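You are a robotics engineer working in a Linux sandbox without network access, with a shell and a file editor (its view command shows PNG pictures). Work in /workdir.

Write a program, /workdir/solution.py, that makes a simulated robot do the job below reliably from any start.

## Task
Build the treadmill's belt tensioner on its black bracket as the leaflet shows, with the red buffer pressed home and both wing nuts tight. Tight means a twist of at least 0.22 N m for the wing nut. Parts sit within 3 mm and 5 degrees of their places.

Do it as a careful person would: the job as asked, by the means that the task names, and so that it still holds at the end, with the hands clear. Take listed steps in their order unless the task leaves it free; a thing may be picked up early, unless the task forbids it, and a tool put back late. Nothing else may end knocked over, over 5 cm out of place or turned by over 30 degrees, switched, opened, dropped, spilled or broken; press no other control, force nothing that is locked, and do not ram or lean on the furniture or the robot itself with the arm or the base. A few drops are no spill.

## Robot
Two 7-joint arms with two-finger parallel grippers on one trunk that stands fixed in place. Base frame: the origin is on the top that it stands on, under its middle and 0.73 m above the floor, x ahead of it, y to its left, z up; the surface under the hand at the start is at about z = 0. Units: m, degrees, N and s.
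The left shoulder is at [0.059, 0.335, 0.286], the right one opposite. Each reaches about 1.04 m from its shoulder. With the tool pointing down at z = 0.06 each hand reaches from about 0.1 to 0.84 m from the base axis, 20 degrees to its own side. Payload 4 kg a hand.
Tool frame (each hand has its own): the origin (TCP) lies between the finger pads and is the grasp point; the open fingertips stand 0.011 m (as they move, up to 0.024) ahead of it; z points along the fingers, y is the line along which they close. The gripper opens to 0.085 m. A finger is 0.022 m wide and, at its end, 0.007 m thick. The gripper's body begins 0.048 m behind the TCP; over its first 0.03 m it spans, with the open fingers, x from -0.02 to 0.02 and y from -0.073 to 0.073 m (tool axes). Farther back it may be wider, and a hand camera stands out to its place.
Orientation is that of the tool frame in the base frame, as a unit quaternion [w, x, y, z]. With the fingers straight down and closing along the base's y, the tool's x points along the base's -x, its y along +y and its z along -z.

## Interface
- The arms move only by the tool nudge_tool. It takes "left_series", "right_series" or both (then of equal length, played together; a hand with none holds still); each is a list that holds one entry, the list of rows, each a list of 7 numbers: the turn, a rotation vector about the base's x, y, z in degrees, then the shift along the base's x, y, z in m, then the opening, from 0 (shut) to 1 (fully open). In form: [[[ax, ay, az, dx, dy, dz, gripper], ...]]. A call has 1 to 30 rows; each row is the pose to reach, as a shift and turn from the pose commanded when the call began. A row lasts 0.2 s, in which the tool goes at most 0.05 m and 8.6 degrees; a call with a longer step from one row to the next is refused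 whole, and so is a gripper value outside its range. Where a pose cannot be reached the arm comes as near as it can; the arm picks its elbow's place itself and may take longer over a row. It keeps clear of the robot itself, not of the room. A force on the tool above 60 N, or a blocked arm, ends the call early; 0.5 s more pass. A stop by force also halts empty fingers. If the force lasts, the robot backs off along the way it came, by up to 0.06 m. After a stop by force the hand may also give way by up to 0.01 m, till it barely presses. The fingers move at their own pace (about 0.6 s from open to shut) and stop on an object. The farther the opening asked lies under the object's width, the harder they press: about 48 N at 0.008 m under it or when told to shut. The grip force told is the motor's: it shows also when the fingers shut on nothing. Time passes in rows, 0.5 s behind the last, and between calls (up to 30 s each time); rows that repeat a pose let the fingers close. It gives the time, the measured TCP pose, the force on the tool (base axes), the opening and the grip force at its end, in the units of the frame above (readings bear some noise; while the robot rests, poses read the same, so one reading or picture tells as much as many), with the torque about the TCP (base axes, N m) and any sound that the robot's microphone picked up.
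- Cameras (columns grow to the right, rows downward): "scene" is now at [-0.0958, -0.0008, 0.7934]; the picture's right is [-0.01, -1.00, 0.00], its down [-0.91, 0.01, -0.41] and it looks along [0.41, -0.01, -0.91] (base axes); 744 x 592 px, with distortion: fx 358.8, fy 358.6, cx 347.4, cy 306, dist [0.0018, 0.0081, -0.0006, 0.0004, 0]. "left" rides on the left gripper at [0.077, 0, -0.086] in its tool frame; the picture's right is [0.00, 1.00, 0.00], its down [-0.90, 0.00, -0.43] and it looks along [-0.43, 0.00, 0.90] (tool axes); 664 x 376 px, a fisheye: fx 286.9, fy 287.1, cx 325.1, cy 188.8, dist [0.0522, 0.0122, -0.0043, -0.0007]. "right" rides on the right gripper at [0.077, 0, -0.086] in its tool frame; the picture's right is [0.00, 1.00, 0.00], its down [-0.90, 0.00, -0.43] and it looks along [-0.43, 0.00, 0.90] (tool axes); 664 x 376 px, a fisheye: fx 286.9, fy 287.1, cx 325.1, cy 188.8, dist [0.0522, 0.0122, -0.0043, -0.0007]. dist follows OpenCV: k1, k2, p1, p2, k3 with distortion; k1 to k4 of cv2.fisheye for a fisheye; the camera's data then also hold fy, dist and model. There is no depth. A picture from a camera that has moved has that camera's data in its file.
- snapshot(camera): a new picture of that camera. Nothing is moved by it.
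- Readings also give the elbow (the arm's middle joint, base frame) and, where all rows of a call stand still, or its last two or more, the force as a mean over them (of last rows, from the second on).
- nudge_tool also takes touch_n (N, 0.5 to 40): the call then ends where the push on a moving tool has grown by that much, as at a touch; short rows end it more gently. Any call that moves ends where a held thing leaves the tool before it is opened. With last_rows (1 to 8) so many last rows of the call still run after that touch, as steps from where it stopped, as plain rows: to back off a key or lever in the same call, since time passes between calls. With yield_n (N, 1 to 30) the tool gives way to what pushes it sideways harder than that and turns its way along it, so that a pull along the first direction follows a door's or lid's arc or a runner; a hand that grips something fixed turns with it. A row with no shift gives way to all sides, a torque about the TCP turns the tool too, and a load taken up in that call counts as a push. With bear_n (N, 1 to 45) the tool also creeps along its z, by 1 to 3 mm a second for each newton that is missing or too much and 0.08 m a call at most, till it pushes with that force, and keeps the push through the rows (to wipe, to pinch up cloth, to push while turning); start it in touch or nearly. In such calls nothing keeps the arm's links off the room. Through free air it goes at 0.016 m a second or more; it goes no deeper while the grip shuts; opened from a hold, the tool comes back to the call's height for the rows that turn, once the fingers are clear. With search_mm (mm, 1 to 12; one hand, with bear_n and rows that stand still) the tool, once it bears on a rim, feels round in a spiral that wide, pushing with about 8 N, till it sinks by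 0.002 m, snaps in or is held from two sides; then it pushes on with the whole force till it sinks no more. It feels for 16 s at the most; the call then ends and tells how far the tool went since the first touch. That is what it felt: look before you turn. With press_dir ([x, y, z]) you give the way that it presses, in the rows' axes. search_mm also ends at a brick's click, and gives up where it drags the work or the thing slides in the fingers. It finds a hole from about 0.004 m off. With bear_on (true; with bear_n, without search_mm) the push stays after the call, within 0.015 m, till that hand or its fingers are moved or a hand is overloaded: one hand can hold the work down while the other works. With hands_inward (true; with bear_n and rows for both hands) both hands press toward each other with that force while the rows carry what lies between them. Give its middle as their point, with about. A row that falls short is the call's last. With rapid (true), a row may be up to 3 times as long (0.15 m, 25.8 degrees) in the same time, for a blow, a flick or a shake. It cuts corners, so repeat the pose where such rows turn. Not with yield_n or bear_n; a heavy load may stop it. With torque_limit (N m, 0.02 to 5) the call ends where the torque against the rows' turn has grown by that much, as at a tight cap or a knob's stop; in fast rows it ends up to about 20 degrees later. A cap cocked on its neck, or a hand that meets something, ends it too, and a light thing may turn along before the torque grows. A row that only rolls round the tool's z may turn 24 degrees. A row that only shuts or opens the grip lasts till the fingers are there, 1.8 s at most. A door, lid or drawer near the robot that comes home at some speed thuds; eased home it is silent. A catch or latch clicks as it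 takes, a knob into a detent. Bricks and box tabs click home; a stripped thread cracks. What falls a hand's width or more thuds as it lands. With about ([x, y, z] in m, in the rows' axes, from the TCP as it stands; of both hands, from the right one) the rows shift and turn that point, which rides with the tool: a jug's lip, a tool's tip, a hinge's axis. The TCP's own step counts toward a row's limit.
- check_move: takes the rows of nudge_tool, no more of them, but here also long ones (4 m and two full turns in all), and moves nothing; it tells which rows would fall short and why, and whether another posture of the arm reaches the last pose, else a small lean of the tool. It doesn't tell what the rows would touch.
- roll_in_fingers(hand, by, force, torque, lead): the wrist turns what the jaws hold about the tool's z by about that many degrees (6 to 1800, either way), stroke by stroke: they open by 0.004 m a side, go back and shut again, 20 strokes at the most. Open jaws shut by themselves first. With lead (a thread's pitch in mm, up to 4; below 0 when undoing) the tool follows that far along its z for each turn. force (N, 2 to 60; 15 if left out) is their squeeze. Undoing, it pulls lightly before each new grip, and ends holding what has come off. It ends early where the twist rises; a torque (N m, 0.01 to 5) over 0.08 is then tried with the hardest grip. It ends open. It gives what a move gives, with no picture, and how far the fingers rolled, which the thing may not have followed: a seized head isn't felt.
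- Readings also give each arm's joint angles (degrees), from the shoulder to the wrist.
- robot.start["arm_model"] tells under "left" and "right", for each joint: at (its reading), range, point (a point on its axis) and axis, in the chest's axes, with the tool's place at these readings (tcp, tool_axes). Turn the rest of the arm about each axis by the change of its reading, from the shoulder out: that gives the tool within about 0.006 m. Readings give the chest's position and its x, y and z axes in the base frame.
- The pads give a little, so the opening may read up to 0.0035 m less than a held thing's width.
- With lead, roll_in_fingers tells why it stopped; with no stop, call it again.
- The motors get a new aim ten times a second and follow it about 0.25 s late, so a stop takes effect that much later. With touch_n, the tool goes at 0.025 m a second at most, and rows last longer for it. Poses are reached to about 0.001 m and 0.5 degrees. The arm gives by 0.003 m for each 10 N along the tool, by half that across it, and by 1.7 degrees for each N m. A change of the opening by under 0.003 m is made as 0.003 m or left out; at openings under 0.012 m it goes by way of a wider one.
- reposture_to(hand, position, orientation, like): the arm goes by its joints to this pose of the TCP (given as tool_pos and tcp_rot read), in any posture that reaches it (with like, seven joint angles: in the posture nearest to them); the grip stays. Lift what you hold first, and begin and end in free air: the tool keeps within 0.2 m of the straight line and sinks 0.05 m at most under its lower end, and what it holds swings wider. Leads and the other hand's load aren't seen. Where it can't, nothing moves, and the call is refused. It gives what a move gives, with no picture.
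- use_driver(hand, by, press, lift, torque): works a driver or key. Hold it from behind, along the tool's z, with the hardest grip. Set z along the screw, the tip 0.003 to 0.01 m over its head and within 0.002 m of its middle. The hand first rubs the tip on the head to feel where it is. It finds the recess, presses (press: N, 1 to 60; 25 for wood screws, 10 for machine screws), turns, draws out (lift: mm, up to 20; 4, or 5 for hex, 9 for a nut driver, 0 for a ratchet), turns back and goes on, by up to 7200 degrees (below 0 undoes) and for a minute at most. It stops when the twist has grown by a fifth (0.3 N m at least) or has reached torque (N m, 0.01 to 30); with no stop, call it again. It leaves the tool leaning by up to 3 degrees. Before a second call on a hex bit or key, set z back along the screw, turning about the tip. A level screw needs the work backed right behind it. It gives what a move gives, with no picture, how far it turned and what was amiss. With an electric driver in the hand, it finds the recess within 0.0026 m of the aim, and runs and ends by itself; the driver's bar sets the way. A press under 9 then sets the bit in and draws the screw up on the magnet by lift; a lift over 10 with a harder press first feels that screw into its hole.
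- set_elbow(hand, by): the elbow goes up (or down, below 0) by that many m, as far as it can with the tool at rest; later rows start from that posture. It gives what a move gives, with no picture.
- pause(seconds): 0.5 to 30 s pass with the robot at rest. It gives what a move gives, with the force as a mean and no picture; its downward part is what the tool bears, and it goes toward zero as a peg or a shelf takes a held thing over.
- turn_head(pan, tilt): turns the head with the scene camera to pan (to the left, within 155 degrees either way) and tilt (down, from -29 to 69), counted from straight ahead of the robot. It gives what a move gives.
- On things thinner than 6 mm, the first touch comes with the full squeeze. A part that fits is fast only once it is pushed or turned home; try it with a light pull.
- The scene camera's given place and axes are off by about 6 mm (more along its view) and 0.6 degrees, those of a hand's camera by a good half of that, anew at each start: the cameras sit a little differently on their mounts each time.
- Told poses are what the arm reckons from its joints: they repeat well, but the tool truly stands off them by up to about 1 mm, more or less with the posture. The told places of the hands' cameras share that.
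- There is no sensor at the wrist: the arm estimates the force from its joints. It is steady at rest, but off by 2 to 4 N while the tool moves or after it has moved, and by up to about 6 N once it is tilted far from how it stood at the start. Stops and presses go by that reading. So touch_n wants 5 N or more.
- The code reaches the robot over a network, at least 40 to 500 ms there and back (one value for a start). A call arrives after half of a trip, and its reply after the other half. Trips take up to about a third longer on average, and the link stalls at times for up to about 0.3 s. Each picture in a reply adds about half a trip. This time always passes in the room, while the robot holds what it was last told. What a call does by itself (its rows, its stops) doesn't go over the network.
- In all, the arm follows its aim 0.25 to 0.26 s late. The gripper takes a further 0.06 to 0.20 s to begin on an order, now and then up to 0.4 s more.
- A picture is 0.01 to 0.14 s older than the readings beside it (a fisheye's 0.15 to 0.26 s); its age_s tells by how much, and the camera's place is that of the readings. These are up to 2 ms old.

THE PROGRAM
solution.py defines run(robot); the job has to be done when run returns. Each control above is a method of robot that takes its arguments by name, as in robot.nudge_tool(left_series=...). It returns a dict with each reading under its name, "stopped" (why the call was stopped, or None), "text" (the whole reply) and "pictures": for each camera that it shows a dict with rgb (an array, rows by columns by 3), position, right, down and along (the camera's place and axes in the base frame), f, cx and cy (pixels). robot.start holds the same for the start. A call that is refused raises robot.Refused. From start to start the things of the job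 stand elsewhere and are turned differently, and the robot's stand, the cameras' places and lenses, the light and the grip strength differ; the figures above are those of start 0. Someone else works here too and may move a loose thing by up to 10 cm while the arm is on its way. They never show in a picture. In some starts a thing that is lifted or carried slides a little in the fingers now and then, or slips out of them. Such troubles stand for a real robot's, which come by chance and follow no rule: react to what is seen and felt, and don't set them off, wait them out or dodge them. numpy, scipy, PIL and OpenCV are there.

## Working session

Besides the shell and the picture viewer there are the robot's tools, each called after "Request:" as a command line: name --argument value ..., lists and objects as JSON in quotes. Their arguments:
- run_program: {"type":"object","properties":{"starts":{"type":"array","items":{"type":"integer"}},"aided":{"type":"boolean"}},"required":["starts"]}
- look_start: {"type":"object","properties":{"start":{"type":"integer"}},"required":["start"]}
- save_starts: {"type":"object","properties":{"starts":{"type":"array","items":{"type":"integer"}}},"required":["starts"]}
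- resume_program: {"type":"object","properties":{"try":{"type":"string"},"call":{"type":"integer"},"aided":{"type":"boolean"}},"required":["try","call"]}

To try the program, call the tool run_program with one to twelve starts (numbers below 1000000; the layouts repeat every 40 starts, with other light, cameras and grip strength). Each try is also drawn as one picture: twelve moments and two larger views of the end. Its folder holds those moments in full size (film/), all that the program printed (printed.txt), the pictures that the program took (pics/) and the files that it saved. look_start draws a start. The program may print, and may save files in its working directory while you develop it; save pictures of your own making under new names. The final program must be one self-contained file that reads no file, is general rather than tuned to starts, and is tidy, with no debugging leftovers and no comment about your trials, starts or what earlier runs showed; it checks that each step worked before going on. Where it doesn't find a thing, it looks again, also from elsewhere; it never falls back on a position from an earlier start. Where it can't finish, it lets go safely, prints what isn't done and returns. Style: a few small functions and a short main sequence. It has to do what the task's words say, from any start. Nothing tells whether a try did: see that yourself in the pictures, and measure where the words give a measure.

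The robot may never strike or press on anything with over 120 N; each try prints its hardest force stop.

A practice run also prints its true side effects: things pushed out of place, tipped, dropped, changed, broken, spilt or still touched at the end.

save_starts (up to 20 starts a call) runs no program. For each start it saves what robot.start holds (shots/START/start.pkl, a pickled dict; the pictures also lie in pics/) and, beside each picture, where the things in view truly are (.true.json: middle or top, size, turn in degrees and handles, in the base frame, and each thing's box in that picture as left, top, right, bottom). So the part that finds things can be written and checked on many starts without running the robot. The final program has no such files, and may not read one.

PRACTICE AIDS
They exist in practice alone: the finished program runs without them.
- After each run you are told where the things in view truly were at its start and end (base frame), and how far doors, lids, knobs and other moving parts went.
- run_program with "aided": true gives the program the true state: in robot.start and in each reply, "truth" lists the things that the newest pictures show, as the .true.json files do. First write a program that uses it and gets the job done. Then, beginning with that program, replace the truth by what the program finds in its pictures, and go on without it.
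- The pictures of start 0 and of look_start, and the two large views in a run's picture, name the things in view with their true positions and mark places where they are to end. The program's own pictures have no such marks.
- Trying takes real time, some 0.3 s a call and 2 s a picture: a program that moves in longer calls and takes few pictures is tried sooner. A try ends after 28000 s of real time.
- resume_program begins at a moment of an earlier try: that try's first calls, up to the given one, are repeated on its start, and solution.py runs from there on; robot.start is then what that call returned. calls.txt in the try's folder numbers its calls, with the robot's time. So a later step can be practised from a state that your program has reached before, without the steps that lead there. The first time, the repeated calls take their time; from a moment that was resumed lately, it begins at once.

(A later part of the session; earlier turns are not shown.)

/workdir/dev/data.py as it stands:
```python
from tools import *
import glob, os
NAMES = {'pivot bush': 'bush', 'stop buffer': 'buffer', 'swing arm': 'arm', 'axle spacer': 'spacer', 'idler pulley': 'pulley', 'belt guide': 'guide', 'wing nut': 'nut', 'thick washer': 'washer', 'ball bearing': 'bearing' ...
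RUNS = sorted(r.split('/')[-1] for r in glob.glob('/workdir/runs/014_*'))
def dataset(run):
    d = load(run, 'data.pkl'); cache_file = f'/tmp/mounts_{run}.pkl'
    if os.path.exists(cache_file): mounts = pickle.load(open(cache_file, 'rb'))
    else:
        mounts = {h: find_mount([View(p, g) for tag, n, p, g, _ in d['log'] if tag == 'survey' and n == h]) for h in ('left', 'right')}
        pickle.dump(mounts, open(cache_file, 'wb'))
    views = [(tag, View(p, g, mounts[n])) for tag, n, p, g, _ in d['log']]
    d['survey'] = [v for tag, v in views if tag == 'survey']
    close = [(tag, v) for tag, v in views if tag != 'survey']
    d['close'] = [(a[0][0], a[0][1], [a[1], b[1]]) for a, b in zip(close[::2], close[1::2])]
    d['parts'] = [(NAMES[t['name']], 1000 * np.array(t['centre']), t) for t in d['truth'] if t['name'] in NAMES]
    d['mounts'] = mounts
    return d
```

```bash
cd /workdir && cat src/g_hand.py src/h_find.py
```

```text
# ------------------------------------------------------------------------------------------------ hands

UPPER_ARM, FOREARM, WRIST = 421.0, 314.0, 309.5


def between(a, b, share):
    return placed(pose(turn=share * turn_of(b @ inv(a))) @ a, a[:3, 3] + share * (b[:3, 3] - a[:3, 3]))


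def in_rows(goals, step=48):
    """Poses that lead straight from goal to goal, by at most a step in each row."""
    poses = []
    for a, b in pairwise(goals):
        count = 1 + int(max(norm((b - a)[:3, 3]) / step, norm(turn_of(b @ inv(a))) / 8.4))
        poses += [between(a, b, (k + 1) / count) for k in range(count)]
    return poses


def lean_and_yaw(tool):
    lean = swing(-UP, tool[:3, 2])
    return lean, heading(-(pose(turn=-lean) @ tool)[:2, 0])


def upright_tool(x, y, z, yaw=180):
    return pose((x, y, z)) @ rot_z(yaw) @ DOWN


class Hand:
    """One arm with its gripper and camera. It keeps track of the pose that was commanded last."""

    def __init__(self, robot, name):
        self.robot, self.name = robot, name
        self.side = 1 if name == "left" else -1
        self.shoulder = 1000 * np.add(robot.start["chest position"], robot.start["arm_model"][name]["point"][1])
        self.home, self.rest = upright_tool(340, 130 * self.side, 180), upright_tool(300, 700 * self.side, 350)
        self.mount, self.opening, self.load = MOUNT, OPEN, np.zeros((0, 3))
        self.read(robot.start)
        self.aim = self.pose

    def read(self, reply):
        self.pose = pose(np.multiply(reply[self.name + "_tool_pos"], 1000),
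                         Rotation.from_quat(np.roll(reply[self.name + "_tcp_rot"], -1)).as_rotvec(degrees=True))
        self.force = np.array(reply[self.name + "_contact_force"])
        self.torque = np.array(reply[self.name + "_wrist_torque"])
        self.gap = 1000 * reply[self.name + "_finger_gap"]
        self.is_holding = reply[self.name + "_finger_force"] > 5
        self.joints = reply[self.name + "_joint angles"]
        return reply["stopped"] or ("out of reach" if "out of reach" in reply["text"] else None)

    def series(self, poses):
        """The rows for a run of poses, counted from the aim."""
        rows, last = [], np.zeros(3)
        for T in poses:
            turn = turn_of(T @ inv(self.aim))
            last = turn - 360 * unit(turn) if norm(turn - last) > 180 else turn
            rows.append(np.r_[last, (T - self.aim)[:3, 3] / 1000, self.opening / OPEN].tolist())
        return {self.name + "_series": [rows]}

    def play(self, poses, **options):
        """Goes through the poses, a row each. Tells why it stopped short, if it did."""
        for first in range(0, len(poses), 30):
            rows = poses[first:first + 30]
            stopped = self.read(self.robot.nudge_tool(**self.series(rows), **options))
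            if stopped and "line" in stopped:
                way = unit((rows[-1] - self.aim)[:3, 3])
                self.aim = pose(way * (way @ (self.pose - self.aim)[:3, 3])) @ self.aim
            else:
                self.aim = self.pose if stopped else rows[-1]
            if stopped:
                return stopped
        return None

    def move(self, *goals, step=48, rest=0, opening=None, **options):
        self.opening = self.opening if opening is None else min(opening, OPEN)
        poses = in_rows([self.aim, *goals], step) or [self.aim]
        return self.play(poses + poses[-1:] * rest, **options)

    def look(self):
        return View(self.robot.snapshot(camera=self.name)["pictures"][self.name], self.gap, self.mount)

    def straighten(self):
        """Goes to its place of rest in the usual posture: elbow up, and the wrist in the middle of its range."""
        self.move(lifted(self.aim, max(0, 350 - self.aim[2, 3])))
        stopped = self.read(self.robot.reposture_to(
            hand=self.name, position=(self.rest[:3, 3] / 1000).tolist(),
            orientation=np.roll(Rotation.from_matrix(self.rest[:3, :3]).as_quat(), 1).tolist(),
            like=[-heading(self.rest[:3, 3] - self.shoulder), 20, 0, 80, 0, 80, 0]))
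        self.aim = self.pose if stopped else self.rest

    def is_twisted(self):
        return self.joints[1] < 0 or abs(self.joints[2]) > 65

    def posture(self, tools):
        """With the elbow up: the wrist's distance from the shoulder, its bend and its roll."""
        ahead, outward = tools[..., :3, 2], tools[..., :3, 0]
        span = tools[..., :3, 3] - WRIST * ahead - self.shoulder
        length, along = norm(span)[..., None], unit(span)
        to_elbow = (UPPER_ARM ** 2 - FOREARM ** 2 + length ** 2) / (2 * length)
        rise = np.sqrt(np.maximum(UPPER_ARM ** 2 - to_elbow ** 2, 0))
        forearm = unit(span - to_elbow * along - rise * unit(UP - along * along[..., 2:]))
        back = unit(np.cross(forearm, np.cross(UP, along)))
        back = back - (dot(back, ahead) / (1.001 + dot(forearm, ahead)))[..., None] * (forearm + ahead)
        roll = np.arctan2(dot(np.cross(back, outward), ahead), dot(back, outward))
        return length[..., 0], angle_between(forearm, ahead), np.degrees(roll)

    def strain(self, tools):
        """For each pose, a cost for being awkward to reach; infinite where it is out of reach."""
        length, bend, roll = self.posture(tools)
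        cost = (roll / 55) ** 2 + np.maximum(abs(length - 470) - 160, 0) / 8 + np.maximum(bend - 90, 0) / 3
        reached = (length > 256) & (length < 712) & (bend < 110) & (abs(roll) < 140)
        return np.where(reached, cost + lean_of(tools) / 8 + (lean_of(tools) / 14) ** 2, np.inf)

    def points(self):
        return np.vstack([*hull(round(self.gap)), *hull(round(max(self.gap, self.opening))), self.load])

    def arc(self, start, goal, height):
        """Poses that lead up to a height, round the arm's own foot and down to the goal."""
        ends = [lifted(T, max(0, height - apply(T, self.points())[:, 2].min())) for T in (start, goal)]
        (lean0, yaw0), (lean1, yaw1) = (lean_and_yaw(T) for T in ends)
        wrists = [apply(T, (0, 0, -WRIST)) - self.shoulder for T in ends]
        roll0, roll1 = self.posture(np.array(ends))[2]
        expected = wrap(heading(wrists[1]) - heading(wrists[0])) - (roll1 - roll0)
        yaw = expected + wrap(yaw1 - yaw0 - expected)
        nearest = min(290, *(norm(wrist[:2]) for wrist in wrists))
        poses = [ends[0]]
        for share in np.linspace(0, 1, 2 + int(max(norm(wrists[1] - wrists[0]) / 140, abs(yaw) / 50)))[1:-1]:
            T = pose(turn=lean0 + share * (lean1 - lean0)) @ rot_z(yaw0 + share * yaw) @ DOWN
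            wrist = wrists[0] + share * (wrists[1] - wrists[0])
            wrist[:2] *= max(1, nearest / norm(wrist[:2]))
            x, y, _ = self.shoulder + wrist + WRIST * T[:3, 2]
            poses.append(placed(T, (x, y, ends[0][2, 3] + share * (ends[1][2, 3] - ends[0][2, 3]))))
        return poses + [ends[1], goal]

    def routes(self, start, goal, relief):
        """Yields ways to the goal that pass well above everything: straight ones first, then by way of home."""
        for stops, height in product(([], [self.home]), (105, 135, 190, 280)):
            poses = [T for a, b in pairwise([start, *stops, goal]) for T in self.arc(a, b, height)]
            if relief.is_well_clear(in_rows(poses[:-1]), self.points()).all():
                yield poses

    def can_follow(self, poses):
        try:
            return "short" not in self.robot.check_move(**self.series(poses))["text"]
        except self.robot.Refused:
            return False

    def travel(self, goal, relief, then=()):
        """Goes to the goal, if it can get there and on through the poses that follow."""
        for poses in islice(self.routes(self.aim, goal, relief), 5):
            if self.can_follow([*poses, *then]):
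                if self.move(*poses, rest=2):
                    raise Trouble(f"the {self.name} hand was stopped on its way")
                return True
        return False
# ---------------------------------------------------------------------------------------------- finding

BOARD_COLOUR = (0.78, 0.68, 0.5)
COLOURS = {  # lowest and highest hue, saturation and brightness
    "black": ((0, 0, 0), (360, 1, 0.35)), "grey": ((0, 0, 0.35), (360, 0.19, 9)),
    "red": ((345, 0.5, 0.15), (12, 1, 9)), "orange": ((12, 0.45, 0.5), (27, 1, 9)),
    "yellow": ((33, 0.6, 0.1), (60, 1, 9)), "blue": ((190, 0.45, 0.15), (230, 1, 9)),
}
LOOKS = {  # colour and radius from above, in the order in which the parts are sought
    "arm": ("blue", 66), "guide": ("yellow", 40), "pulley": ("grey", 27), "buffer": ("red", 13),
    "bearing": ("orange", 13), "bush": ("yellow", 15), "spacer": ("yellow", 9), "washer": ("grey", 12),
    "nut": ("grey", 14),
}
RESTS = {  # the ways in which a part may lie
    "arm": [rot_x(roll) @ rot_y(pitch) for roll, pitch in ((0, 0), (0, 13), (0, -13), (20, 0), (-20, 0), (90, 0), (-90, 0))],
    "guide": [rot_y(0), rot_y(90), rot_x(90)],
    "nut": [rot_y(0), rot_y(180), *(rot_x(90) @ rot_z(roll) for roll in (-18, 0, 18))],
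    **{kind: [rot_y(tilt) for tilt in (0, 28, 100, 180)] for kind in ("bush", "buffer")},
    **{kind: [rot_y(tilt) for tilt in (0, 28, 90)] for kind in ("pulley", "bearing", "spacer")},
    "washer": [rot_y(0), rot_y(28)],
}
ROUND = ("bush", "buffer", "pulley", "bearing", "spacer", "washer")
EITHER_WAY_UP = ("pulley", "bearing", "spacer", "washer")
LEVELS = np.array([0, 9, 17])
ON_TABLE = (20, 20, 0.01, 0.01, 0.01, 20)


class Part:
    def __init__(self, kind, T):
        self.kind, self.shape, self.pose = kind, SHAPES[kind], T

    def __iter__(self):
        return iter((self.shape, self.pose))

    @property
    def middle(self):
        return apply(self.pose, self.shape.middle)


def turned(shape, T, turn):
    """A pose turned about the middle of its shape."""
    middle = apply(T, shape.middle)
    return pose(middle, turn) @ pose(-middle) @ T


def resting(shape, turn, level):
    """The pose, turned like this, that has its middle over the origin and its lowest point at a level."""
    T = placed(turn, -turn[:3, :3] @ shape.middle)
    return lifted(T, level - apply(T, shape.corners)[:, 2].min())


def shows_holes(T, views):
    """Above zero where the pictures show the guide's holes in the bottom face that this pose gives it."""
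    spots, score = apply(T, [(0, y, 0) for y in (24, -24, 16, -16, 31, -31)]), 0
    for view in views:
        facing = dot(unit(view.eye - T[:3, 3]), -T[:3, 2])
        if facing > 0.35 and view.shows(spots).all():
            holes, inner, outer = view.colours(spots)[:, :2].sum(1).reshape(3, 2)
            score += facing * (0.87 - (holes / np.minimum(inner, outer)).mean()) / norm(view.eye - T[:3, 3])
    return score


def tidied(kind, T, views):
    """Of the poses that look alike, the one that is upright if it can be, and has a level y axis if it is round."""
    shape = SHAPES[kind]
    flipped = turned(shape, T, 180 * T[:3, 1])
    if kind == "guide":
        return max(T, flipped, key=lambda T: shows_holes(T, views) + 1e-4 * T[2, 2])
    T = flipped if kind in EITHER_WAY_UP and T[2, 2] < 0 else T
    return T @ rot_z(heading(T[2])) if kind in ROUND else T


def fit_lying(kind, middle, views, reach=8, level=11):
    """The pose of a part that lies about a place and a level, and how well the pictures agree with it."""
    shape = SHAPES[kind]
    guesses = [pose(middle) @ rot_z(yaw) @ resting(shape, rest, level - middle[2]) for rest in RESTS[kind]
               for yaw in range(0, 1 if kind in ROUND and abs(rest[2, 2]) > 0.99 else 360, 15)]
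    blur = max(1, 10 * shape.radius / norm(views[0].eye - middle))
    T, quality = scan(shape, guesses, views, (reach + shape.radius / 8, reach + shape.radius / 8, 13), blur)
    T = T @ rot_z(heading(T[2])) if kind in ROUND else T
    axis = abs(T[2, :3]).argmax()
    square = refine(shape, turned(shape, T, swing(T[:3, axis] * T[2, axis], UP)), views, LEVEL, (2, 2, 1.5, 1.5))
    if agreement(shape, square, views) > quality - 0.04:
        T = square
    drop = min(LEVELS - apply(T, shape.corners)[:, 2].min(), key=abs)
    if abs(drop) < 3:
        T = refine(shape, lifted(T, drop), views, ON_TABLE, (3, 2, 2))
    return T, quality


def fit_held(part, views):
    """Where a part sits in the hand: about where it was taken, unless the pictures clearly show that it has slid."""
    views = [view.from_hand() for view in views]
    firm = refine(part.shape, part.grip, views, (1.5, 0.3, 0.4, 0.7, 1, 0.7))
    guesses = [pose((0, 0, 18), (0, angle, 0)) @ pose((0, 0, -18)) @ part.grip for angle in range(-40, 41, 4)]
    slid, quality = scan(part.shape, guesses, views, (10, 1, 10), 1, (4, 0.5, 4, 2, 5, 2))
    firmness = agreement(part.shape, firm, views)
    trace("held", part.kind, inv(part.grip) @ firm, firmness, inv(part.grip) @ slid, quality)
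    return (slid, quality) if quality > firmness + 0.12 else (firm, firmness)


class Overview:
    """Pictures from above, laid onto planes over the table to look for patches of colour."""

    def __init__(self, views):
        self.views = views
        self.places = np.moveaxis(np.mgrid[5:22:8, -50:520:2, -640:640:2], 0, -1)[..., [1, 2, 0]]
        self.pixels = [np.float32(view.project(self.places)) for view in views]
        self.area = 1
        self.weights = [self.worth(view, self.places[1]) for view in views]

    @staticmethod
    def worth(view, places):
        return (330 / norm(places - view.eye)) ** 4

    def best_views(self, place, things):
        views = [view.among(things) for view in self.views]
        around = place + 15 * np.vstack([np.eye(3), -np.eye(3)[:2], np.zeros(3)])
        return sorted(views, key=lambda view: -self.worth(view, place) * view.shows(around).mean() ** 2)[:3]

    def patches(self, colour, radius, things):
        """The places that look most like a patch of this colour and size, best first."""
        low, high = np.array(COLOURS[colour])
        found, total = 0, 0.15
        for view, pixels, weight in zip(self.views, self.pixels, self.weights):
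            hsv, free = cv2.cvtColor(view.rgb * view.balance, cv2.COLOR_RGB2HSV), view.among(things).unblocked()
            match = ((hsv[..., 0] - low[0]) % 360 <= (high[0] - low[0] - 1e-3) % 360) & (hsv >= low)[..., 1:].all(-1) & (hsv <= high)[..., 1:].all(-1)
            both = np.float32(np.dstack([match * free, free]))
            match, free = np.moveaxis([cv2.remap(both, plane, None, cv2.INTER_LINEAR) for plane in pixels], -1, 0)
            found, total = found + weight * match, total + weight * free
        off = 2 * norm(np.moveaxis(np.mgrid[-45:46, -45:46], 0, -1))
        inner, outer = off <= radius, (off > radius + 6) & (off < radius + 20)
        scores = np.array([cv2.filter2D(plane, -1, inner / inner.sum() - outer / outer.sum()) for plane in self.area * found / total])
        least = max(0.04, 0.45 * scores.max())
        while scores.max() > least:
            place = self.places[np.unravel_index(scores.argmax(), scores.shape)]
            yield place, scores.max()
            scores[:, norm((self.places[0] - place)[..., :2]) < 1.3 * radius + 4] = 0

    def find_board(self):
        """The pose of the board, which has the bracket at its origin."""
        whole, fits = Shape(SHAPES["bracket"].solids + PLATE.solids + BOARD.solids[:1], spacing=4), []
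        for place, _ in islice(self.patches("black", 66, [(TRUNK, np.eye(4))]), 2):
            guesses = [pose((*place[:2], 17)) @ rot_z(yaw) @ pose(-PLATE.middle * (1, 1, 0)) for yaw in range(0, 360, 5)]
            fits.append(scan(whole, guesses, self.best_views(place, []), (30, 30, 0), 3, ON_TABLE))
        if not fits or max(quality for _, quality in fits) < 0.4:
            raise Trouble("the bracket is not to be seen")
        return refine(BOARD, max(fits, key=lambda fit: fit[1])[0], self.views, ON_TABLE)

    def keep_to(self, board):
        """Limits the search to the board's surroundings, and balances the pictures by its colour."""
        wood = apply(board, list(product(range(-250, 370, 15), range(70, 235, 15), [-8])))
        for view in self.views:
            alike = [other for other in self.views if other.mount is view.mount and other.shows(wood).any()]
            view.balance = np.float32(BOARD_COLOUR / np.median(np.vstack(
                [other.colours(wood[other.shows(wood)]) for other in alike]), 0))
        self.area = box(-430, 540, -400, 236, -99, 99).distance(apply(inv(board), self.places[0])) < 0

    def find_parts(self, kinds, things):
        """The parts of these kinds, as far as they are to be seen among the things that are known."""
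        parts = []
        for kind in sorted(set(kinds), key=list(LOOKS).index):
            fits = []
            for place, score in islice(self.patches(*LOOKS[kind], things + parts), kinds.count(kind) + 2):
                views = self.best_views(place, things + parts)
                T, quality = fit_lying(kind, place, views)
                if quality > 0.5:
                    fits.append((quality * score ** 0.4, Part(kind, tidied(kind, T, self.views))))
            parts += [part for _, part in sorted(fits, key=lambda fit: -fit[0])[:kinds.count(kind)]]
        return parts
```

```bash
cd /workdir && cat src/i_plan.py
```

```text
# --------------------------------------------------------------------------------------------- planning

Step = namedtuple("Step", "kind base x z entry straddle")
STEPS = [  # where each part sits on its base, how far above that it engages, and the opening that presses it
    Step("bush", "bracket", 0, 0, 20, 13), Step("buffer", "bracket", 50, 0, 21, 0), Step("arm", "bracket", 0, 8, 14, 22),
    Step("washer", "bracket", 0, 22, 21, 13), Step("nut", "bracket", 0, 26, 17, None),
    Step("spacer", "arm", 95, 12, 40, 13), Step("bearing", "arm", 95, 24, 28, 14), Step("pulley", "arm", 95, 24, 9, 34),
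    Step("bearing", "arm", 95, 43, 9, 14), Step("washer", "arm", 95, 52, 22, 13), Step("nut", "arm", 95, 56, 18, None),
    Step("guide", "bracket", 138, 0, 25, 0),
]
THREAD, PITCH = 7, 1.25

Faces = namedtuple("Faces", "width low high tips headings places twists", defaults=(range(0, 360, 15), (0,), (0,)))
FACES = {  # where a part can be held: how wide it is between which heights, and how far down the fingertips go
    "bush": [Faces(18, 8, 22, 9), Faces(30, 0, 8, 1)], "buffer": [Faces(16, 8, 23, 9), Faces(26, 0, 8, 1)],
    "washer": [Faces(25, 0, 4, 0.5)], "spacer": [Faces(18, 0, 12, 1.5)], "bearing": [Faces(30, 0, 9, 5)],
    "pulley": [Faces(55, 0, 28, 0.5)],
    "arm": [Faces(36, 0, 12, 1.5, (0, 180), (-5, 5, 15, 25, 40, 55, 70, 105))],
    "nut": [Faces(16, 0, 10, 2, (0, 180)), Faces(39, 11, 18, 6.5, (90, 270), twists=(-18, 0, 18))],
    "guide": [Faces(72, 32, 62, 37, (0, 180)), Faces(72, 0, 30, 5, (0, 180)), Faces(18, 32, 62, 37, (90, 270))],
}
Hold = namedtuple("Hold", "cost grip width")
Goals = namedtuple("Goals", "poses costs lean on_seat")


def covered(faces, poses):
    """How long a stretch of the faces lies between the pads, for poses of the faces in the tool frame."""
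    lines = list(product((-1, 1), (-1.4, 0, 1.4), np.linspace(faces.low, faces.high, 9)))
    points = apply(poses, [(x, side * faces.width / 2, z) for side, x, z in lines])
    behind = fingertip(faces.width) - points[..., 2]
    inside = (abs(points[..., 0]) < 10.7) & (behind > 0.2) & (behind < 36)
    return inside.reshape(-1, 2, 27).mean(2).min(1) * (faces.high - faces.low)


def holds_on(faces, part, hand, relief):
    """The ways of taking a part by some faces; the fingers go as far down as their surroundings allow."""
    middle = (faces.low + faces.high) / 2
    frames = chain(part.pose, [pose((x, 0, 0)) for x in faces.places], [rot_z(a) for a in faces.headings])
    ways = chain([pose((0, 0, middle), (0, 0, a)) for a in faces.twists], [rot_y(a) for a in range(0, 360, 10)],
                 [pose((x, 0, middle - faces.tips - fingertip(faces.width))) for x in (0, -3.5, 3.5, -7, 7)])
    tools, frames = chain(frames, ways), np.repeat(frames, len(ways), 0)
    keep = (lean_of(tools) < 62) & np.isfinite(hand.strain(tools))
    tools, frames = tools[keep], frames[keep]
    upward = UP - tools[:, :3, 1] * tools[:, 2:3, 1]
    for most in (2, 2, 2, 2, 4, 8):
        lack = np.clip(0.4 - relief.room(tools, closing_fingers(faces.width), 2), 0, most)
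        tools[:, :3, 3] += lack[:, None] * upward / upward[:, 2:]
    rests = inv(tools) @ frames
    stretch = covered(faces, rests)
    costs = (40 / np.clip(stretch, 0.1, 14) + 0.4 * abs(apply(rests, (0, 0, middle))[:, 0])
             + 0.1 * norm(apply(tools, (0, 0, 18)) - part.middle) + hand.strain(tools) + hand.strain(lifted(tools, 90)))
    keep = (stretch > 2) & np.isfinite(costs)
    costs = costs[keep] + relief.crowding(tools[keep], faces.width)
    return [Hold(cost, inv(tool) @ part.pose, faces.width) for cost, tool in zip(costs, tools[keep]) if cost < np.inf]


def seat_goals(step, seat, lean):
    """The poses in which a part may be let go on its seat."""
    yaws = {"arm": [0], "guide": [0, 180]}.get(step.kind, range(0, 360, 15))
    drops = [drop + THREAD * (step.kind == "nut") for drop in (0, 2, 4.5, 8, 12)]
    drops = [drop for drop in drops if drop < step.entry - 3.5]
    poses = chain([lifted(seat, drop) for drop in drops], [rot_z(yaw) for yaw in yaws])
    return Goals(poses, 2.0 * np.repeat(drops, len(yaws)), lean, True)


def board_goals(part, turns, board, fitters, relief):
    """The poses, turned in one of these ways, in which a part may be laid on the board for a hand that can fit it."""
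    spots = apply(board, list(product(range(-230, 350, 20), range(-50, 210, 20), [-8])))
    strains = np.min([hand.strain(chain([pose(spot) for spot in spots], upright_tool(0, 0, 25))) for hand in fitters], 0)
    poses = chain([pose(spot) for spot in spots], [resting(part.shape, turn, 0) for turn in turns])
    costs = np.repeat(strains + norm(spots - apply(board, (55, 130, 0))) / 15, len(turns))
    costs += 0.8 * angle_between(poses[:, :3, 2], UP)
    on_board = (BOARD.solids[0].distance(apply(inv(board) @ poses, part.shape.corners[::5]) * (1, 1, 0) - 12 * UP) < 0).all(1)
    keep = on_board & np.isfinite(costs)
    poses, costs = poses[keep], costs[keep]
    costs += np.where(relief.room(poses, part.shape.points, 14) > -0.5, 0, np.inf)
    costs += 15 * (relief.room(poses, part.shape.points, 30) < -0.5)
    best = [k for k in np.argsort(costs)[:4000] if costs[k] < np.inf]
    return Goals(poses[best], costs[best], 66, False)


def best_goals(hand, hold, goals, relief):
    """The best few of the goals for a part that is held in this way, with their costs."""
    tools = goals.poses @ inv(hold.grip)
    costs = goals.costs + hand.strain(tools) + hand.strain(lifted(tools, 80))
    if goals.on_seat:
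        costs += 1.5 * np.maximum(norm((apply(tools, (0, 0, 18)) - goals.poses[:, :3, 3])[:, :2]) - 16, 0)
    best = np.argsort(costs)
    best = best[np.isfinite(costs[best]) & (lean_of(tools[best]) < goals.lean)]
    best = best[relief.room(tools[best], hull(hold.width)[1][::5], 7) > 3][:120]
    costs = costs[best] + relief.crowding(tools[best], hold.width)
    return [(costs[k], goals.poses[best[k]]) for k in np.argsort(costs)[:4] if costs[k] < np.inf]


def ranked_plans(hands, holds, goals, relief):
    """The cheapest ways of taking a part to one of the goals, as (cost, hand, hold, goal)."""
    plans = []
    for hand, extra in hands.items() if len(goals.poses) else ():
        leans = [np.degrees(np.arccos(min((goals.poses[:, 2, :3] @ -hold.grip[2, :3]).max(), 1))) for hold in holds[hand]]
        order = np.argsort([hold.cost + 2 * (lean / 12) ** 2 for hold, lean in zip(holds[hand], leans)])
        found = ((holds[hand][k], cost, goal) for k in [k for k in order if leans[k] < goals.lean][:250]
                 for cost, goal in best_goals(hand, holds[hand][k], goals, relief)[:1])
        plans += [(extra + hold.cost + cost, hand, hold, goal) for hold, cost, goal in islice(found, 25)]
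    return sorted(plans, key=lambda plan: plan[0])


def sights(hand, part, relief):
    """Pairs of poses from which a hand can have a close look at a part, best first."""
    leans = [rot_x(0)] + [rot_z(a) @ rot_x(lean) @ rot_z(-a) for lean in (18, 36) for a in range(0, 360, 45)]
    tools = chain(pose(part.middle), leans, [rot_z(yaw) @ DOWN for yaw in range(0, 360, 30)],
                  [pose((-50, 0, -distance)) for distance in (100, 130, 170)])
    pairs = tools[:, None] @ [pose((0, side * (50 + 0.4 * part.shape.radius), 0)) for side in (-1, 1)]
    costs = hand.strain(pairs).mean(1) + norm(tools[:, :3, 3] - part.middle) / 8
    return [pairs[k] for k in np.argsort(costs) if costs[k] < np.inf and relief.is_well_clear(pairs[k], hand.points()).all()]
```

```bash
cd /workdir && cat src/j_job.py; cat dev/t_log.py dev/t_dev.py
```

```text
# ------------------------------------------------------------------------------------------ the assembly

SURVEY = [(370, 450, 0), (370, 120, 0), (210, 120, 15), (240, 520, 15)]
PECKS = [(0, 0)] + [apply(rot_z(a), (radius, 0, 0))[:2] for radius, step in ((0.9, 60), (1.8, 30)) for a in range(0, 360, step)]


class Missing(Trouble):
    """A part is not where it was thought to be."""


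class Job:
    """What is known of the table, and the things that the hands do on it."""

    def __init__(self, robot):
        self.hands = [Hand(robot, "right"), Hand(robot, "left")]
        self.ground, self.board = Relief([(TRUNK, np.eye(4))]), None
        self.loose, self.fitted, self.views, self.surveys = [], [], [], 0

    def things(self, but=None):
        return [part for part in self.fitted + self.loose if part is not but]

    def relief(self, but=None):
        return Relief(self.things(but), self.ground)

    def base(self, step):
        return next(part for part in self.fitted if part.kind == step.base)

    def seat(self, step):
        return self.base(step).pose @ pose((step.x, 0, step.z))

    def park(self, hand):
        if not np.allclose(hand.aim, hand.rest) and (hand.is_twisted() or not hand.travel(hand.rest, self.relief())):
            hand.straighten()

    def use(self, hand):
        """Makes room for a hand, and sees to it that its arm is in the usual posture."""
        for other in self.hands:
            if other is not hand:
                self.park(other)
        if hand.is_twisted():
            hand.straighten()

    def survey(self):
        """Looks over the table with both hands, from other places each time, for the parts that are still needed."""
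        shift, self.views = np.array([(0, 0), (-30, -50), (-15, 60)][self.surveys % 3]), []
        for hand in self.hands:
            self.use(hand)
            hand.opening = OPEN
            poses = [upright_tool(x, hand.side * y, 275) @ rot_y(-lean) for x, y, lean in SURVEY + np.r_[shift, 0]]
            views = [hand.look() for T in poses if hand.travel(T, self.relief())]
            hand.mount = find_mount(views) if hand.mount is MOUNT else hand.mount
            for view in views:
                view.mount = hand.mount
            self.views += views
        self.surveys += 1
        overview = Overview(self.views)
        if self.board is None:
            self.board = overview.find_board()
            self.ground = Relief([(shape, self.board) for shape in (BOARD, PLATE, WALL)], self.ground)
            self.fitted = [Part("bracket", self.board)]
        overview.keep_to(self.board)
        self.loose = overview.find_parts([step.kind for step in STEPS[len(self.fitted) - 1:]],
                                         [(TRUNK, np.eye(4)), *self.fitted])
        trace("survey", self.board, *(f"{p.kind} {np.round(p.middle)}" for p in self.loose))

    def goal_sets(self, part, step, seat_too=True):
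        """Yields where a part may go next, the best kind of place first."""
        seat, relief = self.seat(step), self.relief(but=part)
        above = chain(pose(seat[:3, 3]), [upright_tool(0, 0, 25, yaw) for yaw in (120, 180, 240)])
        fitters = [hand for hand in self.hands if hand.strain(above).min() < np.inf] or self.hands
        righting, yaws = swing(part.pose[:3, 2], UP), [rot_z(yaw) for yaw in range(0, 360, 30)]
        tilts = (0, 14, 27) if norm(righting) > 45 and part.kind != "guide" else (0,)
        upright = chain(yaws, [pose(turn=righting - tilt * unit(righting)) for tilt in tilts], part.pose)
        if seat_too:
            yield seat_goals(step, seat, 16)
        yield board_goals(part, upright, self.board, fitters, relief)
        if seat_too and part.kind not in ("buffer", "arm", "guide"):
            yield seat_goals(step, seat, 56)
        lying = part.pose if abs(part.pose[2, 2]) < 0.5 else rot_x(90) if part.kind == "arm" else rot_y(90)
        turns = [rot_z(way - heading(lying[:3, 2])) @ lying for way in (60, 90, 120, -60, -90, -120)]
        yield board_goals(part, turns, self.board, fitters, relief)

    def plans(self, part, step, favourite):
        """Yields ways of bringing a part nearer to its seat, best first."""
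        relief = self.relief()
        holds = {hand: [hold for faces in FACES[part.kind] for hold in holds_on(faces, part, hand, relief)]
                 for hand in self.hands}
        hands = {hand: 0 if hand is favourite else 8 for hand in self.hands}
        for goals in self.goal_sets(part, step):
            yield from ranked_plans(hands, holds, goals, self.relief(but=part))[:18:3]

    def inspect(self, hand, part):
        """Has a close look at a loose part, to know just how it lies. Tells whether the hand got there."""
        self.use(hand)
        hand.opening, relief = OPEN, self.relief()
        for first, second in sights(hand, part, relief)[:12:2]:
            if hand.travel(first, relief, [second]):
                views = [hand.look()]
                hand.move(second, rest=2)
                views = [view.among(self.things(but=part)) for view in (*views, hand.look())]
                level = max(11, apply(part.pose, part.shape.corners)[:, 2].min() - 6)
                T, quality = fit_lying(part.kind, part.middle, views, level=level)
                trace("inspect", hand.name, part.kind, part.pose, T, quality)
                if quality < 0.58:
                    raise Missing(f"the {part.kind} is no longer where it was")
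                part.pose = tidied(part.kind, T, views + self.views)
                return True
        return False

    def fetch(self, step):
        """Finds the part for a step and takes it up. Gives the hand, the part and how it is held."""
        parts = [part for part in self.loose if part.kind == step.kind]
        if not parts:
            raise Missing(f"no {step.kind} is to be seen")
        part = min(parts, key=lambda part: norm(part.middle - self.seat(step)[:3, 3]))
        active = max(self.hands, key=lambda hand: norm((hand.aim - hand.rest)[:3, 3]))
        likely = [hand for _, hand, _, _ in islice(self.plans(part, step, active), 1)]
        looker = next((hand for hand in likely + self.hands if self.inspect(hand, part)), None)
        for cost, hand, hold, goal in self.plans(part, step, looker):
            self.use(hand)
            hand.opening = min(hold.width + PLAY, OPEN)
            tool = part.pose @ inv(hold.grip)
            onward = next(hand.routes(tool, goal @ inv(hold.grip), self.relief(but=part)), None)
            clear = apply(part.pose, part.shape.corners)[:, 2].max() - apply(tool, hull(hold.width)[0])[:, 2].min()
            if onward and hand.travel(lifted(tool, clear + 8), self.relief(), [tool, *onward]):
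                trace("plan", hand.name, cost, hold.width, "lean", lean_of(tool), "then", lean_of(goal @ inv(hold.grip)), goal)
                self.grip(hand, part, hold)
                return hand, part, hold
        raise Trouble(f"the {step.kind} cannot be taken as it lies")

    def grip(self, hand, part, hold):
        views = [hand.look().among(self.things(but=part))]
        T = refine(part.shape, part.pose, views, (2, 2, 0.01, 0.01, 0.01, 2))
        trace("before grip", (T - part.pose)[:3, 3], agreement(part.shape, T, views))
        if agreement(part.shape, T, views) < 0.4:
            raise Missing(f"the {part.kind} is no longer where it was")
        part.pose = T
        tool = part.pose @ inv(hold.grip)
        hand.move(placed(tool, (*tool[:2, 3], hand.aim[2, 3])))
        hand.move(lifted(tool, -0.5), step=4, touch_n=9)
        trace("down", (hand.pose - tool)[:3, 3], hand.force)
        if hand.pose[2, 3] < tool[2, 3] + 2:
            hand.move(opening=hold.width - (4 if part.kind == "buffer" else 9), rest=2)
            trace("grip", hand.gap, hand.force, hand.is_holding)
            part.grip = hold.grip
            if hand.is_holding and abs(hand.gap + 1 - hold.width) < 4 and not hand.move(lifted(hand.aim, 25), step=10):
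                hand.load = apply(part.grip, part.shape.points)
                return
        self.let_go(hand, hold.width)
        raise Trouble(f"the fingers did not get hold of the {part.kind}")

    def let_go(self, hand, width, rise=30):
        hand.move(opening=width + PLAY, rest=1)
        hand.load = np.zeros((0, 3))
        hand.move(lifted(hand.aim, rise), step=15)

    def set_down(self, hand):
        """Lowers what a hand still holds till it touches something, and lets go of it there."""
        if len(hand.load) and hand.is_holding:
            hand.move(lifted(hand.aim, -apply(hand.aim, hand.load)[:, 2].min()), step=4, touch_n=7)
            self.let_go(hand, hand.gap)
        hand.load = np.zeros((0, 3))

    def hover(self, hand, part, hold, goal, step):
        """Brings a held part over a goal, and looks how it is held and where its seat is. Gives the goal as seen."""
        relief, views = self.relief(but=part), []
        tool = goal @ inv(part.grip)
        over = lifted(tool, 26 - relief.room([goal], part.shape.points, 2)[0])
        for shift in ((-50, 0, 0), (0, 50, 0), (0, -50, 0), (0, 0, 0)) if step else ():
            if hand.travel(lifted(pose(tool[:3, :3] @ shift * (1, 1, 0)) @ over, 25), relief, [over, tool]):
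                views.append(hand.look())
                break
        if not hand.travel(over, relief, [tool]):
            return None
        views.append(hand.look())
        if not hand.is_holding:
            raise Missing(f"the {part.kind} has slipped out of the fingers")
        part.grip, _ = fit_held(part, views)
        hand.load = apply(part.grip, part.shape.points)
        if step:
            base = self.base(step)
            views = [view.among([*self.things(but=base), (part.shape, view.tool @ part.grip)]) for view in views]
            before = base.pose
            base.pose = refine(base.shape, before, views, (3, 3, 0.3, 0.01, 0.01, 1.5), (7, 5, 4, 3, 2, 2, 1.5, 1.5))
            trace("base", inv(before) @ base.pose, agreement(base.shape, base.pose, views))
            goal = base.pose @ inv(before) @ goal
        return goal

    def insert(self, hand, part, goal, step):
        """Lowers a held part onto its pin, and feels round where it does not go on at once. Tells whether it is on."""
        tool = goal @ inv(part.grip)
        engaged = tool[2, 3] + self.seat(step)[2, 3] + step.entry - 2.5 - goal[2, 3]
        hand.move(lifted(tool, hand.aim[2, 3] - tool[2, 3] - 21), step=10, rest=1)
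        for shift in PECKS:
            target = pose((*shift, -1)) @ tool
            if any(shift):
                hand.move(lifted(target, hand.aim[2, 3] + 2.5 - target[2, 3]), rest=1)
            hand.move(target, step=2, touch_n=7)
            trace("peck", np.array(shift), (hand.pose - tool)[:3, 3], hand.force, hand.gap)
            if hand.pose[2, 3] < engaged:
                break
        else:
            hand.move(lifted(hand.aim, 10), step=10)
            return False
        for share in (0, 1):
            high = hand.pose[2, 3] - tool[2, 3]
            if high > 2 and step.kind != "nut":
                hand.move(lifted(target, -share * min(high, 8)), step=1.5, touch_n=26)
                trace("push", (hand.pose - tool)[:3, 3], hand.force, hand.gap)
        return True

    def deliver(self, hand, part, hold, step):
        """Puts a held part on its seat, or else on the board, to be taken anew. Tells whether it is on its seat."""
        for attempt in range(6):
            relief, hold = self.relief(but=part), hold._replace(grip=part.grip)
            options = ((goals, goal) for goals in self.goal_sets(part, step, seat_too=attempt < 3)
                       for _, goal in best_goals(hand, hold, goals, relief))
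            for goals, goal in options:
                goal = self.hover(hand, part, hold, goal, step if goals.on_seat else None)
                if goal is not None:
                    break
            else:
                break
            tool = goal @ inv(part.grip)
            if lean_of(tool) > goals.lean + 5 or relief.crowding(lifted(tool, 2)[None], hold.width)[0] == np.inf:
                continue
            if not goals.on_seat:
                hand.move(lifted(tool, 5), step=10, rest=1)
                hand.move(lifted(tool, -3), step=1.5, touch_n=6)
                trace("laid", (hand.pose - tool)[:3, 3], hand.force)
            elif not self.insert(hand, part, goal, step):
                continue
            part.pose = hand.pose @ part.grip
            self.let_go(hand, hold.width, 12 + part.shape.middle[2] * 2 * (part.kind != "arm"))
            return goals.on_seat
        raise Trouble(f"there is nowhere to put the {part.kind}")

    def press(self, hand, part, step):
        """Presses a part home with the fingertips, and checks by their height that it is there."""
        seat, relief = self.seat(step), self.relief(but=part)
        top = 12 if part.kind == "arm" else 2 * part.shape.middle[2]
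        above = max(part.pose[2, 3] - seat[2, 3], 0) + 7
        tools = chain(pose(seat[:3, 3]), [upright_tool(0, 0, top + fingertip(step.straddle), yaw) for yaw in
                                          lean_and_yaw(hand.aim)[1] + np.arange(0, 360, 15)])
        costs = hand.strain(tools) + angle_between(tools[:, :3, 0], hand.aim[:3, 0]) / 2
        tool = tools[np.argmin(costs + 100 * (relief.room(tools, hull(step.straddle)[1], 7) < 3))]
        if lean_of(hand.aim) > 16 or angle_between(tool[:3, 0], hand.aim[:3, 0]) > 20:
            if not hand.travel(lifted(tool, above + 5), relief, [tool]):
                raise Trouble(f"the {part.kind} cannot be reached to be pressed")
        hand.move(lifted(tool, above + 5), step=10, rest=1)
        hand.move(opening=step.straddle, rest=1)
        for force in (9, 25, 40, 40):
            hand.move(lifted(tool, -2 - force / 2), step=1.5, touch_n=force)
            high = hand.pose[2, 3] - tool[2, 3]
            trace("press", force, high, hand.force, hand.gap)
            if high < 1 and (force == 40 or step.kind not in ("buffer", "arm")):
                break
        hand.move(lifted(tool, max(high, 0) + 10), step=5)
        hand.move(opening=step.straddle + PLAY, rest=1)
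        part.pose = lifted(seat, max(high, 0))
        if high < -2.5:
            raise Missing(f"the {part.kind} is not on its pin")
        if high > 1.5:
            raise Trouble(f"the {part.kind} does not go home")
        part.pose = seat

    def tighten(self, hand, nut, step):
        """Screws a wing nut down by its hub, half a turn at a stroke, till it is tight."""
        seat = self.seat(step)
        tools = chain(pose(seat[:3, 3]), [upright_tool(0, 0, 2 + fingertip(16), heading(nut.pose[:3, 0]) + a) for a in (0, 180)])
        rolls = hand.posture(tools)[2]
        k = np.argmin(abs(rolls + 50))
        tool, turn, height = tools[k], 90 - rolls[k], THREAD
        hand.opening = 48
        if not hand.travel(lifted(tool, height + 22), self.relief(but=nut)):
            raise Trouble("the wing nut cannot be reached")
        hand.move(lifted(tool, height), step=4, touch_n=9)
        for stroke in range(24):
            hand.move(opening=0, rest=2)
            if abs(hand.gap - 16) > 3:
                self.let_go(hand, 48 - PLAY)
                raise Missing("the wing nut is not on its thread")
            angles = np.linspace(0, turn, 2 + int(turn / 23))[1:]
            heights = np.maximum(height - 0.7 - angles / 360 * PITCH, -0.5)
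            stopped = hand.play([lifted(tool @ rot_z(a), h) for a, h in zip(angles, heights)], torque_limit=0.5)
            trace("stroke", stroke, hand.gap, hand.force, hand.torque, hand.pose[2, 3] - tool[2, 3], lean_and_yaw(hand.pose)[1])
            if stopped:
                hand.move(rest=2)
                trace("still", hand.gap, hand.force, hand.torque, hand.pose[2, 3] - tool[2, 3], lean_and_yaw(hand.pose)[1])
            if stopped and abs(hand.torque[2]) > 0.45:
                self.let_go(hand, 48 - PLAY)
                nut.pose = placed(rot_z(lean_and_yaw(hand.aim)[1]), seat[:3, 3])
                return
            tool = placed(rot_z(lean_and_yaw(hand.aim)[1]) @ DOWN, tool[:3, 3])
            height = max(height - turn / 360 * PITCH * (not stopped), 0)
            hand.move(opening=48, rest=2)
            hand.play([lifted(tool @ rot_z(-22.5 * k), height) for k in range(1, 9)] )
            tool = tool @ rot_z(-180)
            turn = 90 - hand.posture(tool)[2]
        self.let_go(hand, 48 - PLAY)
        raise Trouble("the wing nut does not get tight")

    def install(self, step):
        """Does one step of the leaflet, with further tries where something goes wrong."""
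        lost = False
        for _ in range(9):
            try:
                if lost or self.board is None:
                    self.survey()
                lost = False
                hand, part, hold = self.fetch(step)
                if self.deliver(hand, part, hold, step):
                    (self.tighten if step.kind == "nut" else self.press)(hand, part, step)
                    self.loose.remove(part)
                    self.fitted.append(part)
                    trace("FITTED", step.kind)
                    return True
            except Trouble as trouble:
                print(f"{step.kind}: {trouble}")
                lost = isinstance(trouble, Missing) or any(len(hand.load) for hand in self.hands)
                for hand in self.hands:
                    self.set_down(hand)
        return False


def run(robot):
    job = Job(robot)
    for hand in job.hands:
        hand.straighten()
    for number, step in enumerate(STEPS):
        if not job.install(step):
            print("Not done:", ", ".join(step.kind for step in STEPS[number:]))
            break
    for hand in job.hands:
        job.park(hand)
import pickle, time, os
np.set_printoptions(suppress=True, precision=2, linewidth=170)
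class Logged:
    """Development only: records every call and reply."""
    def __init__(self, robot):
        self.robot, self.start, self.Refused = robot, robot.start, robot.Refused
        self.file = open('calls.pkl', 'wb'); self.truth = {}; self.n = 0; self.clock = 0
        self.note('start', {}, dict(robot.start))
    def note(self, name, args, reply):
        pickle.dump((name, args, reply), self.file); self.file.flush()
        if isinstance(reply, dict):
            self.clock = reply.get('clock', self.clock)
            for t in reply.get('truth') or []:
                self.truth[(t['name'], round(t['centre'][0], 2), round(t['centre'][1], 2))] = t
    def __getattr__(self, name):
        def call(**args):
            self.n += 1
            try: reply = getattr(self.robot, name)(**args)
            except self.Refused as e:
                print('REFUSED', name, e); self.note(name, args, str(e)); raise
            self.note(name, args, dict(reply))
            if name == 'check_move' and 'short' in reply['text']: print('   check:', reply['text'][:150].replace('\n', ' '))
            if reply.get('stopped') and 'as much as was asked' not in reply['stopped']: print('   STOP', self.n, name, reply['stopped'][:200])
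            return reply
        return call
ROBOT = None
def short(x):
    if isinstance(x, np.ndarray) and x.shape == (4, 4):
        return '<' + short(x[:3, 3]) + ' ' + short(turn_of(x)) + '>'
    if isinstance(x, np.ndarray): return ','.join(f'{v:.1f}' for v in x)
    return f'{x:.2f}' if isinstance(x, (float, np.floating)) else str(x)
TRACE = open('trace.txt', 'w')
def trace(*args):
    print(f'{ROBOT.n} {ROBOT.clock:.0f}s', *map(short, args), file=TRACE, flush=True)
import builtins
def print(*args, **kw):
    if kw: return builtins.print(*args, **kw)
    trace('!', *args)
    if not str(args[0]).startswith('  '): builtins.print(ROBOT.n, *args)
plain_run = run
def run(robot):
    global ROBOT
    ROBOT = Logged(robot); t0 = time.time()
    try: plain_run(ROBOT)
    finally: trace('end real', time.time() - t0, 'cpu', time.process_time())
```

```bash
cd /workdir && grep -v "check:" runs/016_start50/trace.txt | grep -v peck | cut -c1-190 | tail -60; cat dev/e11.py dev/e12.py dev/tools.py dev/rd.py
```

```text
517 759s press 9 0.34 0.3,0.9,-0.1 13.10
519 761s FITTED washer
524 766s inspect right nut <354.8,83.8,17.0 16.6,-118.7,-118.7> <352.0,83.9,17.5 -35.2,125.5,123.8> 0.75
526 772s plan right 108.11 39 lean 3.63 then 63.02 <330.9,20.8,12.6 -11.3,40.4,174.6>
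527 772s before grip 0.1,0.3,-0.0 0.70
529 775s down -0.0,-0.3,-0.3 -0.1,1.4,-0.9
530 777s grip 30.70 1.4,1.4,3.9 False
532 780s ! nut: the fingers did not get hold of the nut
537 786s inspect right nut <352.1,84.1,17.5 -35.2,125.5,123.8> <351.2,83.1,17.6 37.4,-125.2,-122.4> 0.75
539 791s plan right 108.54 39 lean 4.28 then 63.02 <331.1,20.8,12.6 11.9,-40.0,-173.7>
540 791s before grip -0.1,0.1,-0.0 0.64
542 794s down 0.5,-0.7,-0.4 -0.2,0.5,-1.2
543 796s grip 30.40 0.3,1.0,6.0 True
545 799s ! nut: the fingers did not get hold of the nut
550 805s inspect right nut <351.1,83.2,17.6 37.3,-125.3,-122.4> <350.8,83.8,17.4 39.2,-122.3,-123.0> 0.73
552 811s plan right 108.35 39 lean 3.06 then 63.01 <331.2,20.9,12.6 12.6,-39.4,-172.0>
553 811s before grip 0.0,-0.0,-0.0 0.72
555 814s down 0.2,-1.1,-0.4 0.1,2.7,-0.6
556 816s grip 28.50 1.3,1.3,6.9 True
558 819s ! nut: the fingers did not get hold of the nut
563 825s inspect right nut <350.8,83.7,17.4 38.8,-122.7,-123.2> <350.7,84.5,17.3 41.0,-119.4,-122.0> 0.76
565 831s plan right 109.30 39 lean 2.91 then 63.02 <311.4,21.0,12.6 13.2,-38.4,-169.0>
566 831s before grip -0.7,0.1,-0.0 0.70
568 834s down 0.4,-0.4,-0.8 0.5,0.6,-1.2
569 836s grip 30.40 1.0,0.8,5.8 False
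571 839s ! nut: the fingers did not get hold of the nut
576 845s inspect right nut <350.0,84.5,17.3 40.5,-119.8,-122.3> <350.1,85.1,17.3 42.9,-117.3,-121.1> 0.76
578 851s plan right 108.66 39 lean 2.73 then 63.02 <369.3,40.6,12.6 -3.4,37.6,154.7>
579 851s before grip -0.1,0.2,-0.0 0.69
581 854s down -0.3,-0.6,-0.9 -0.4,1.4,-0.9
582 856s grip 28.80 0.2,1.2,8.0 True
584 859s ! nut: the fingers did not get hold of the nut
589 865s inspect right nut <350.0,85.3,17.3 42.8,-117.4,-121.2> <349.9,86.8,17.3 47.3,-113.3,-118.7> 0.75
591 871s plan right 108.45 39 lean 2.49 then 63.02 <349.7,20.6,12.6 -5.1,38.3,159.0>
592 871s before grip 0.0,0.1,-0.0 0.69
594 874s down 0.0,-0.7,-0.8 0.1,0.9,0.0
595 876s !    STOP 595 nudge_tool stopped in row 3 (right hand): the held thing left the tool; the commanded pose is now the measured one
595 876s grip 30.10 0.2,1.2,0.5 False
597 879s ! nut: the fingers did not get hold of the nut
602 885s inspect right nut <349.9,86.9,17.3 47.3,-113.4,-118.8> <349.4,86.3,17.2 48.7,-112.1,-118.4> 0.74
604 891s plan right 99.50 39 lean 2.07 then 63.01 <349.8,20.6,12.6 -5.7,38.3,159.9>
605 891s before grip 0.1,-0.2,-0.0 0.72
607 894s down 0.3,0.0,-1.0 -0.7,0.3,-1.4
608 896s grip 38.70 0.5,0.7,1.4 True
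612 902s held nut <0.0,-0.1,0.4 -0.0,0.5,0.2> 0.79 <0.4,-1.7,-1.0 -0.3,0.9,1.2> 0.80
614 906s laid 0.7,-0.0,0.6 -1.3,2.7,-0.5
621 914s inspect right nut <350.4,20.5,13.2 -5.7,38.9,159.6> <350.4,19.3,9.0 -0.0,-0.0,162.8> 0.73
623 918s plan right 21.83 39 lean 0.00 then 0.01 <199.8,56.1,49.5 -0.0,-0.0,179.9>
624 918s before grip 0.2,-0.1,0.0 0.67
626 921s down 0.2,0.1,-0.5 1.0,1.4,0.1
627 923s grip 38.10 1.6,1.2,-0.1 True
634 929s held nut <0.4,0.5,0.1 0.3,-0.6,0.5> 0.67 <0.4,0.6,0.0 0.3,-0.8,1.4> 0.69
634 929s base <-0.3,-0.1,0.0 -0.0,-0.0,0.1> 0.72
636 932s !    STOP 636 nudge_tool stopped in row 6 (right hand): the held thing left the tool; the commanded pose is now the measured one
644 945s ! nut: the wing nut is not on its thread
672 984s survey <199.7,55.2,17.0 0.0,-0.0,-90.0> guide [  23. -202.   31.] pulley [ 249. -187.   23.] bearing [ 335. -219.   21.] bearing [ 170. -219.   22.] spacer [118. -20.   6.] washer [
679 1012s inspect right nut <149.5,-16.9,7.8 71.7,62.2,103.2> <156.7,-14.0,20.0 127.1,127.4,-0.0> 0.46
679 1012s ! nut: the nut is no longer where it was
679 1012s ! Not done: nut, spacer, bearing, pulley, bearing, washer, nut, guide
681 1018s end real 1415.10 cpu 112.17
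from tools import *
C=calls(sys.argv[1])
for n in map(int,sys.argv[2:]):
    name,args,r=C[n]
    print(n,name,{k:(np.round(np.array(v[0])[[0,-1]]*[1,1,1,1000,1000,1000,85.3],1).tolist(),len(v[0])) if 'series' in k else v for k,v in args.items()})
    print('   ',r['text'][:900].replace('\n',' | ') if isinstance(r,dict) else r)
from tools import *
ims=[]
for a in sys.argv[1:]:
    run,n=a.split(':'); C=calls(run); r=C[int(n)][2]
    p=next(iter(r['pictures'].values())); im=p['rgb'][:,:,::-1]
    im=cv2.resize(im[120:376,197:453].copy(),None,fx=2.5,fy=2.5,interpolation=cv2.INTER_CUBIC); cv2.putText(im,a,(3,15),0,.5,(0,255,255)); ims.append(im)
grid(ims,3)
import sys, pickle, time
sys.path.insert(0, '/workdir/dev')
from core import *
import core
core.trace = lambda *a: None
np.set_printoptions(suppress=True, precision=2, linewidth=170)
def load(run, name='log.pkl'):
    return pickle.load(open(f'/workdir/runs/{run}/{name}', 'rb'))
def err(mount):
    E = inv(MOUNT) @ mount
    return np.r_[E[:3, 3], turn_of(E)]
def show(T):
    return f'{T[:3, 3]} tilt {angle_between(T[:3, 2], UP):.1f} az {heading(T[:3, 2]):.0f} yaw {heading(T[:3, 0]):.1f}'
def overlay(v, items, centre, half=45, s=4, text=''):
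    c = np.round(v.project(np.array(centre, float))).astype(int)
    im = cv2.getRectSubPix((v.rgb[:, :, ::-1] * 255).astype(np.uint8), (2 * half + 1, 2 * half + 1), (float(c[0]), float(c[1])))
    im = cv2.resize(im, None, fx=s, fy=s, interpolation=cv2.INTER_CUBIC)
    for shape, T in items:
        for u in (v.outline(shape, T)[1] - c + half + .5) * s - .5:
            cv2.circle(im, tuple(int(k) for k in np.round(u)), 1 if s > 2.5 else 0, (255, 0, 255), -1)
    cv2.putText(im, text, (3, 13), 0, 0.45, (0, 255, 255), 1)
    return im
def grid(ims, cols, out='/tmp/s.png'):
    h, w = max(i.shape[0] for i in ims), max(i.shape[1] for i in ims)
    ims = [np.pad(i, ((0, h - i.shape[0]), (0, w - i.shape[1]), (0, 0))) for i in ims]
    while len(ims) % cols: ims.append(0 * ims[0])
    cv2.imwrite(out, np.vstack([np.hstack(ims[i:i + cols]) for i in range(0, len(ims), cols)]))
def calls(run):
    out = []
    with open(f'/workdir/runs/{run}/calls.pkl', 'rb') as f:
        while True:
            try: out.append(pickle.load(f))
            except EOFError: return out
"""Views of a logged run, with truth."""
from data import *
def views(run):
    C=calls(run); out=[]
    for n,(name,args,r) in enumerate(C):
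        if isinstance(r,dict) and 'left_finger_gap' in r: last=r
        if name=='snapshot':
            h=args['camera']; gap=1000*last[h+'_finger_gap']
            v=View(r['pictures'][h],gap); v.n,v.hand,v.gap,v.truth=n,h,gap,r.get('truth') or []; v.force=last[h+'_finger_force']; out.append(v)
    f=f'/tmp/mounts_{run}.pkl'
    if os.path.exists(f): M=pickle.load(open(f,'rb'))
    else:
        M={h:find_mount([v for v in out if v.hand==h and v.gap>84][:4]) for h in('left','right')}; pickle.dump(M,open(f,'wb'))
    for v in out: v.mount=M[v.hand]
    return out
def true(v,kind):
    return [(1000*np.array(t['centre']),t) for t in v.truth if NAMES.get(t['name'])==kind]
```

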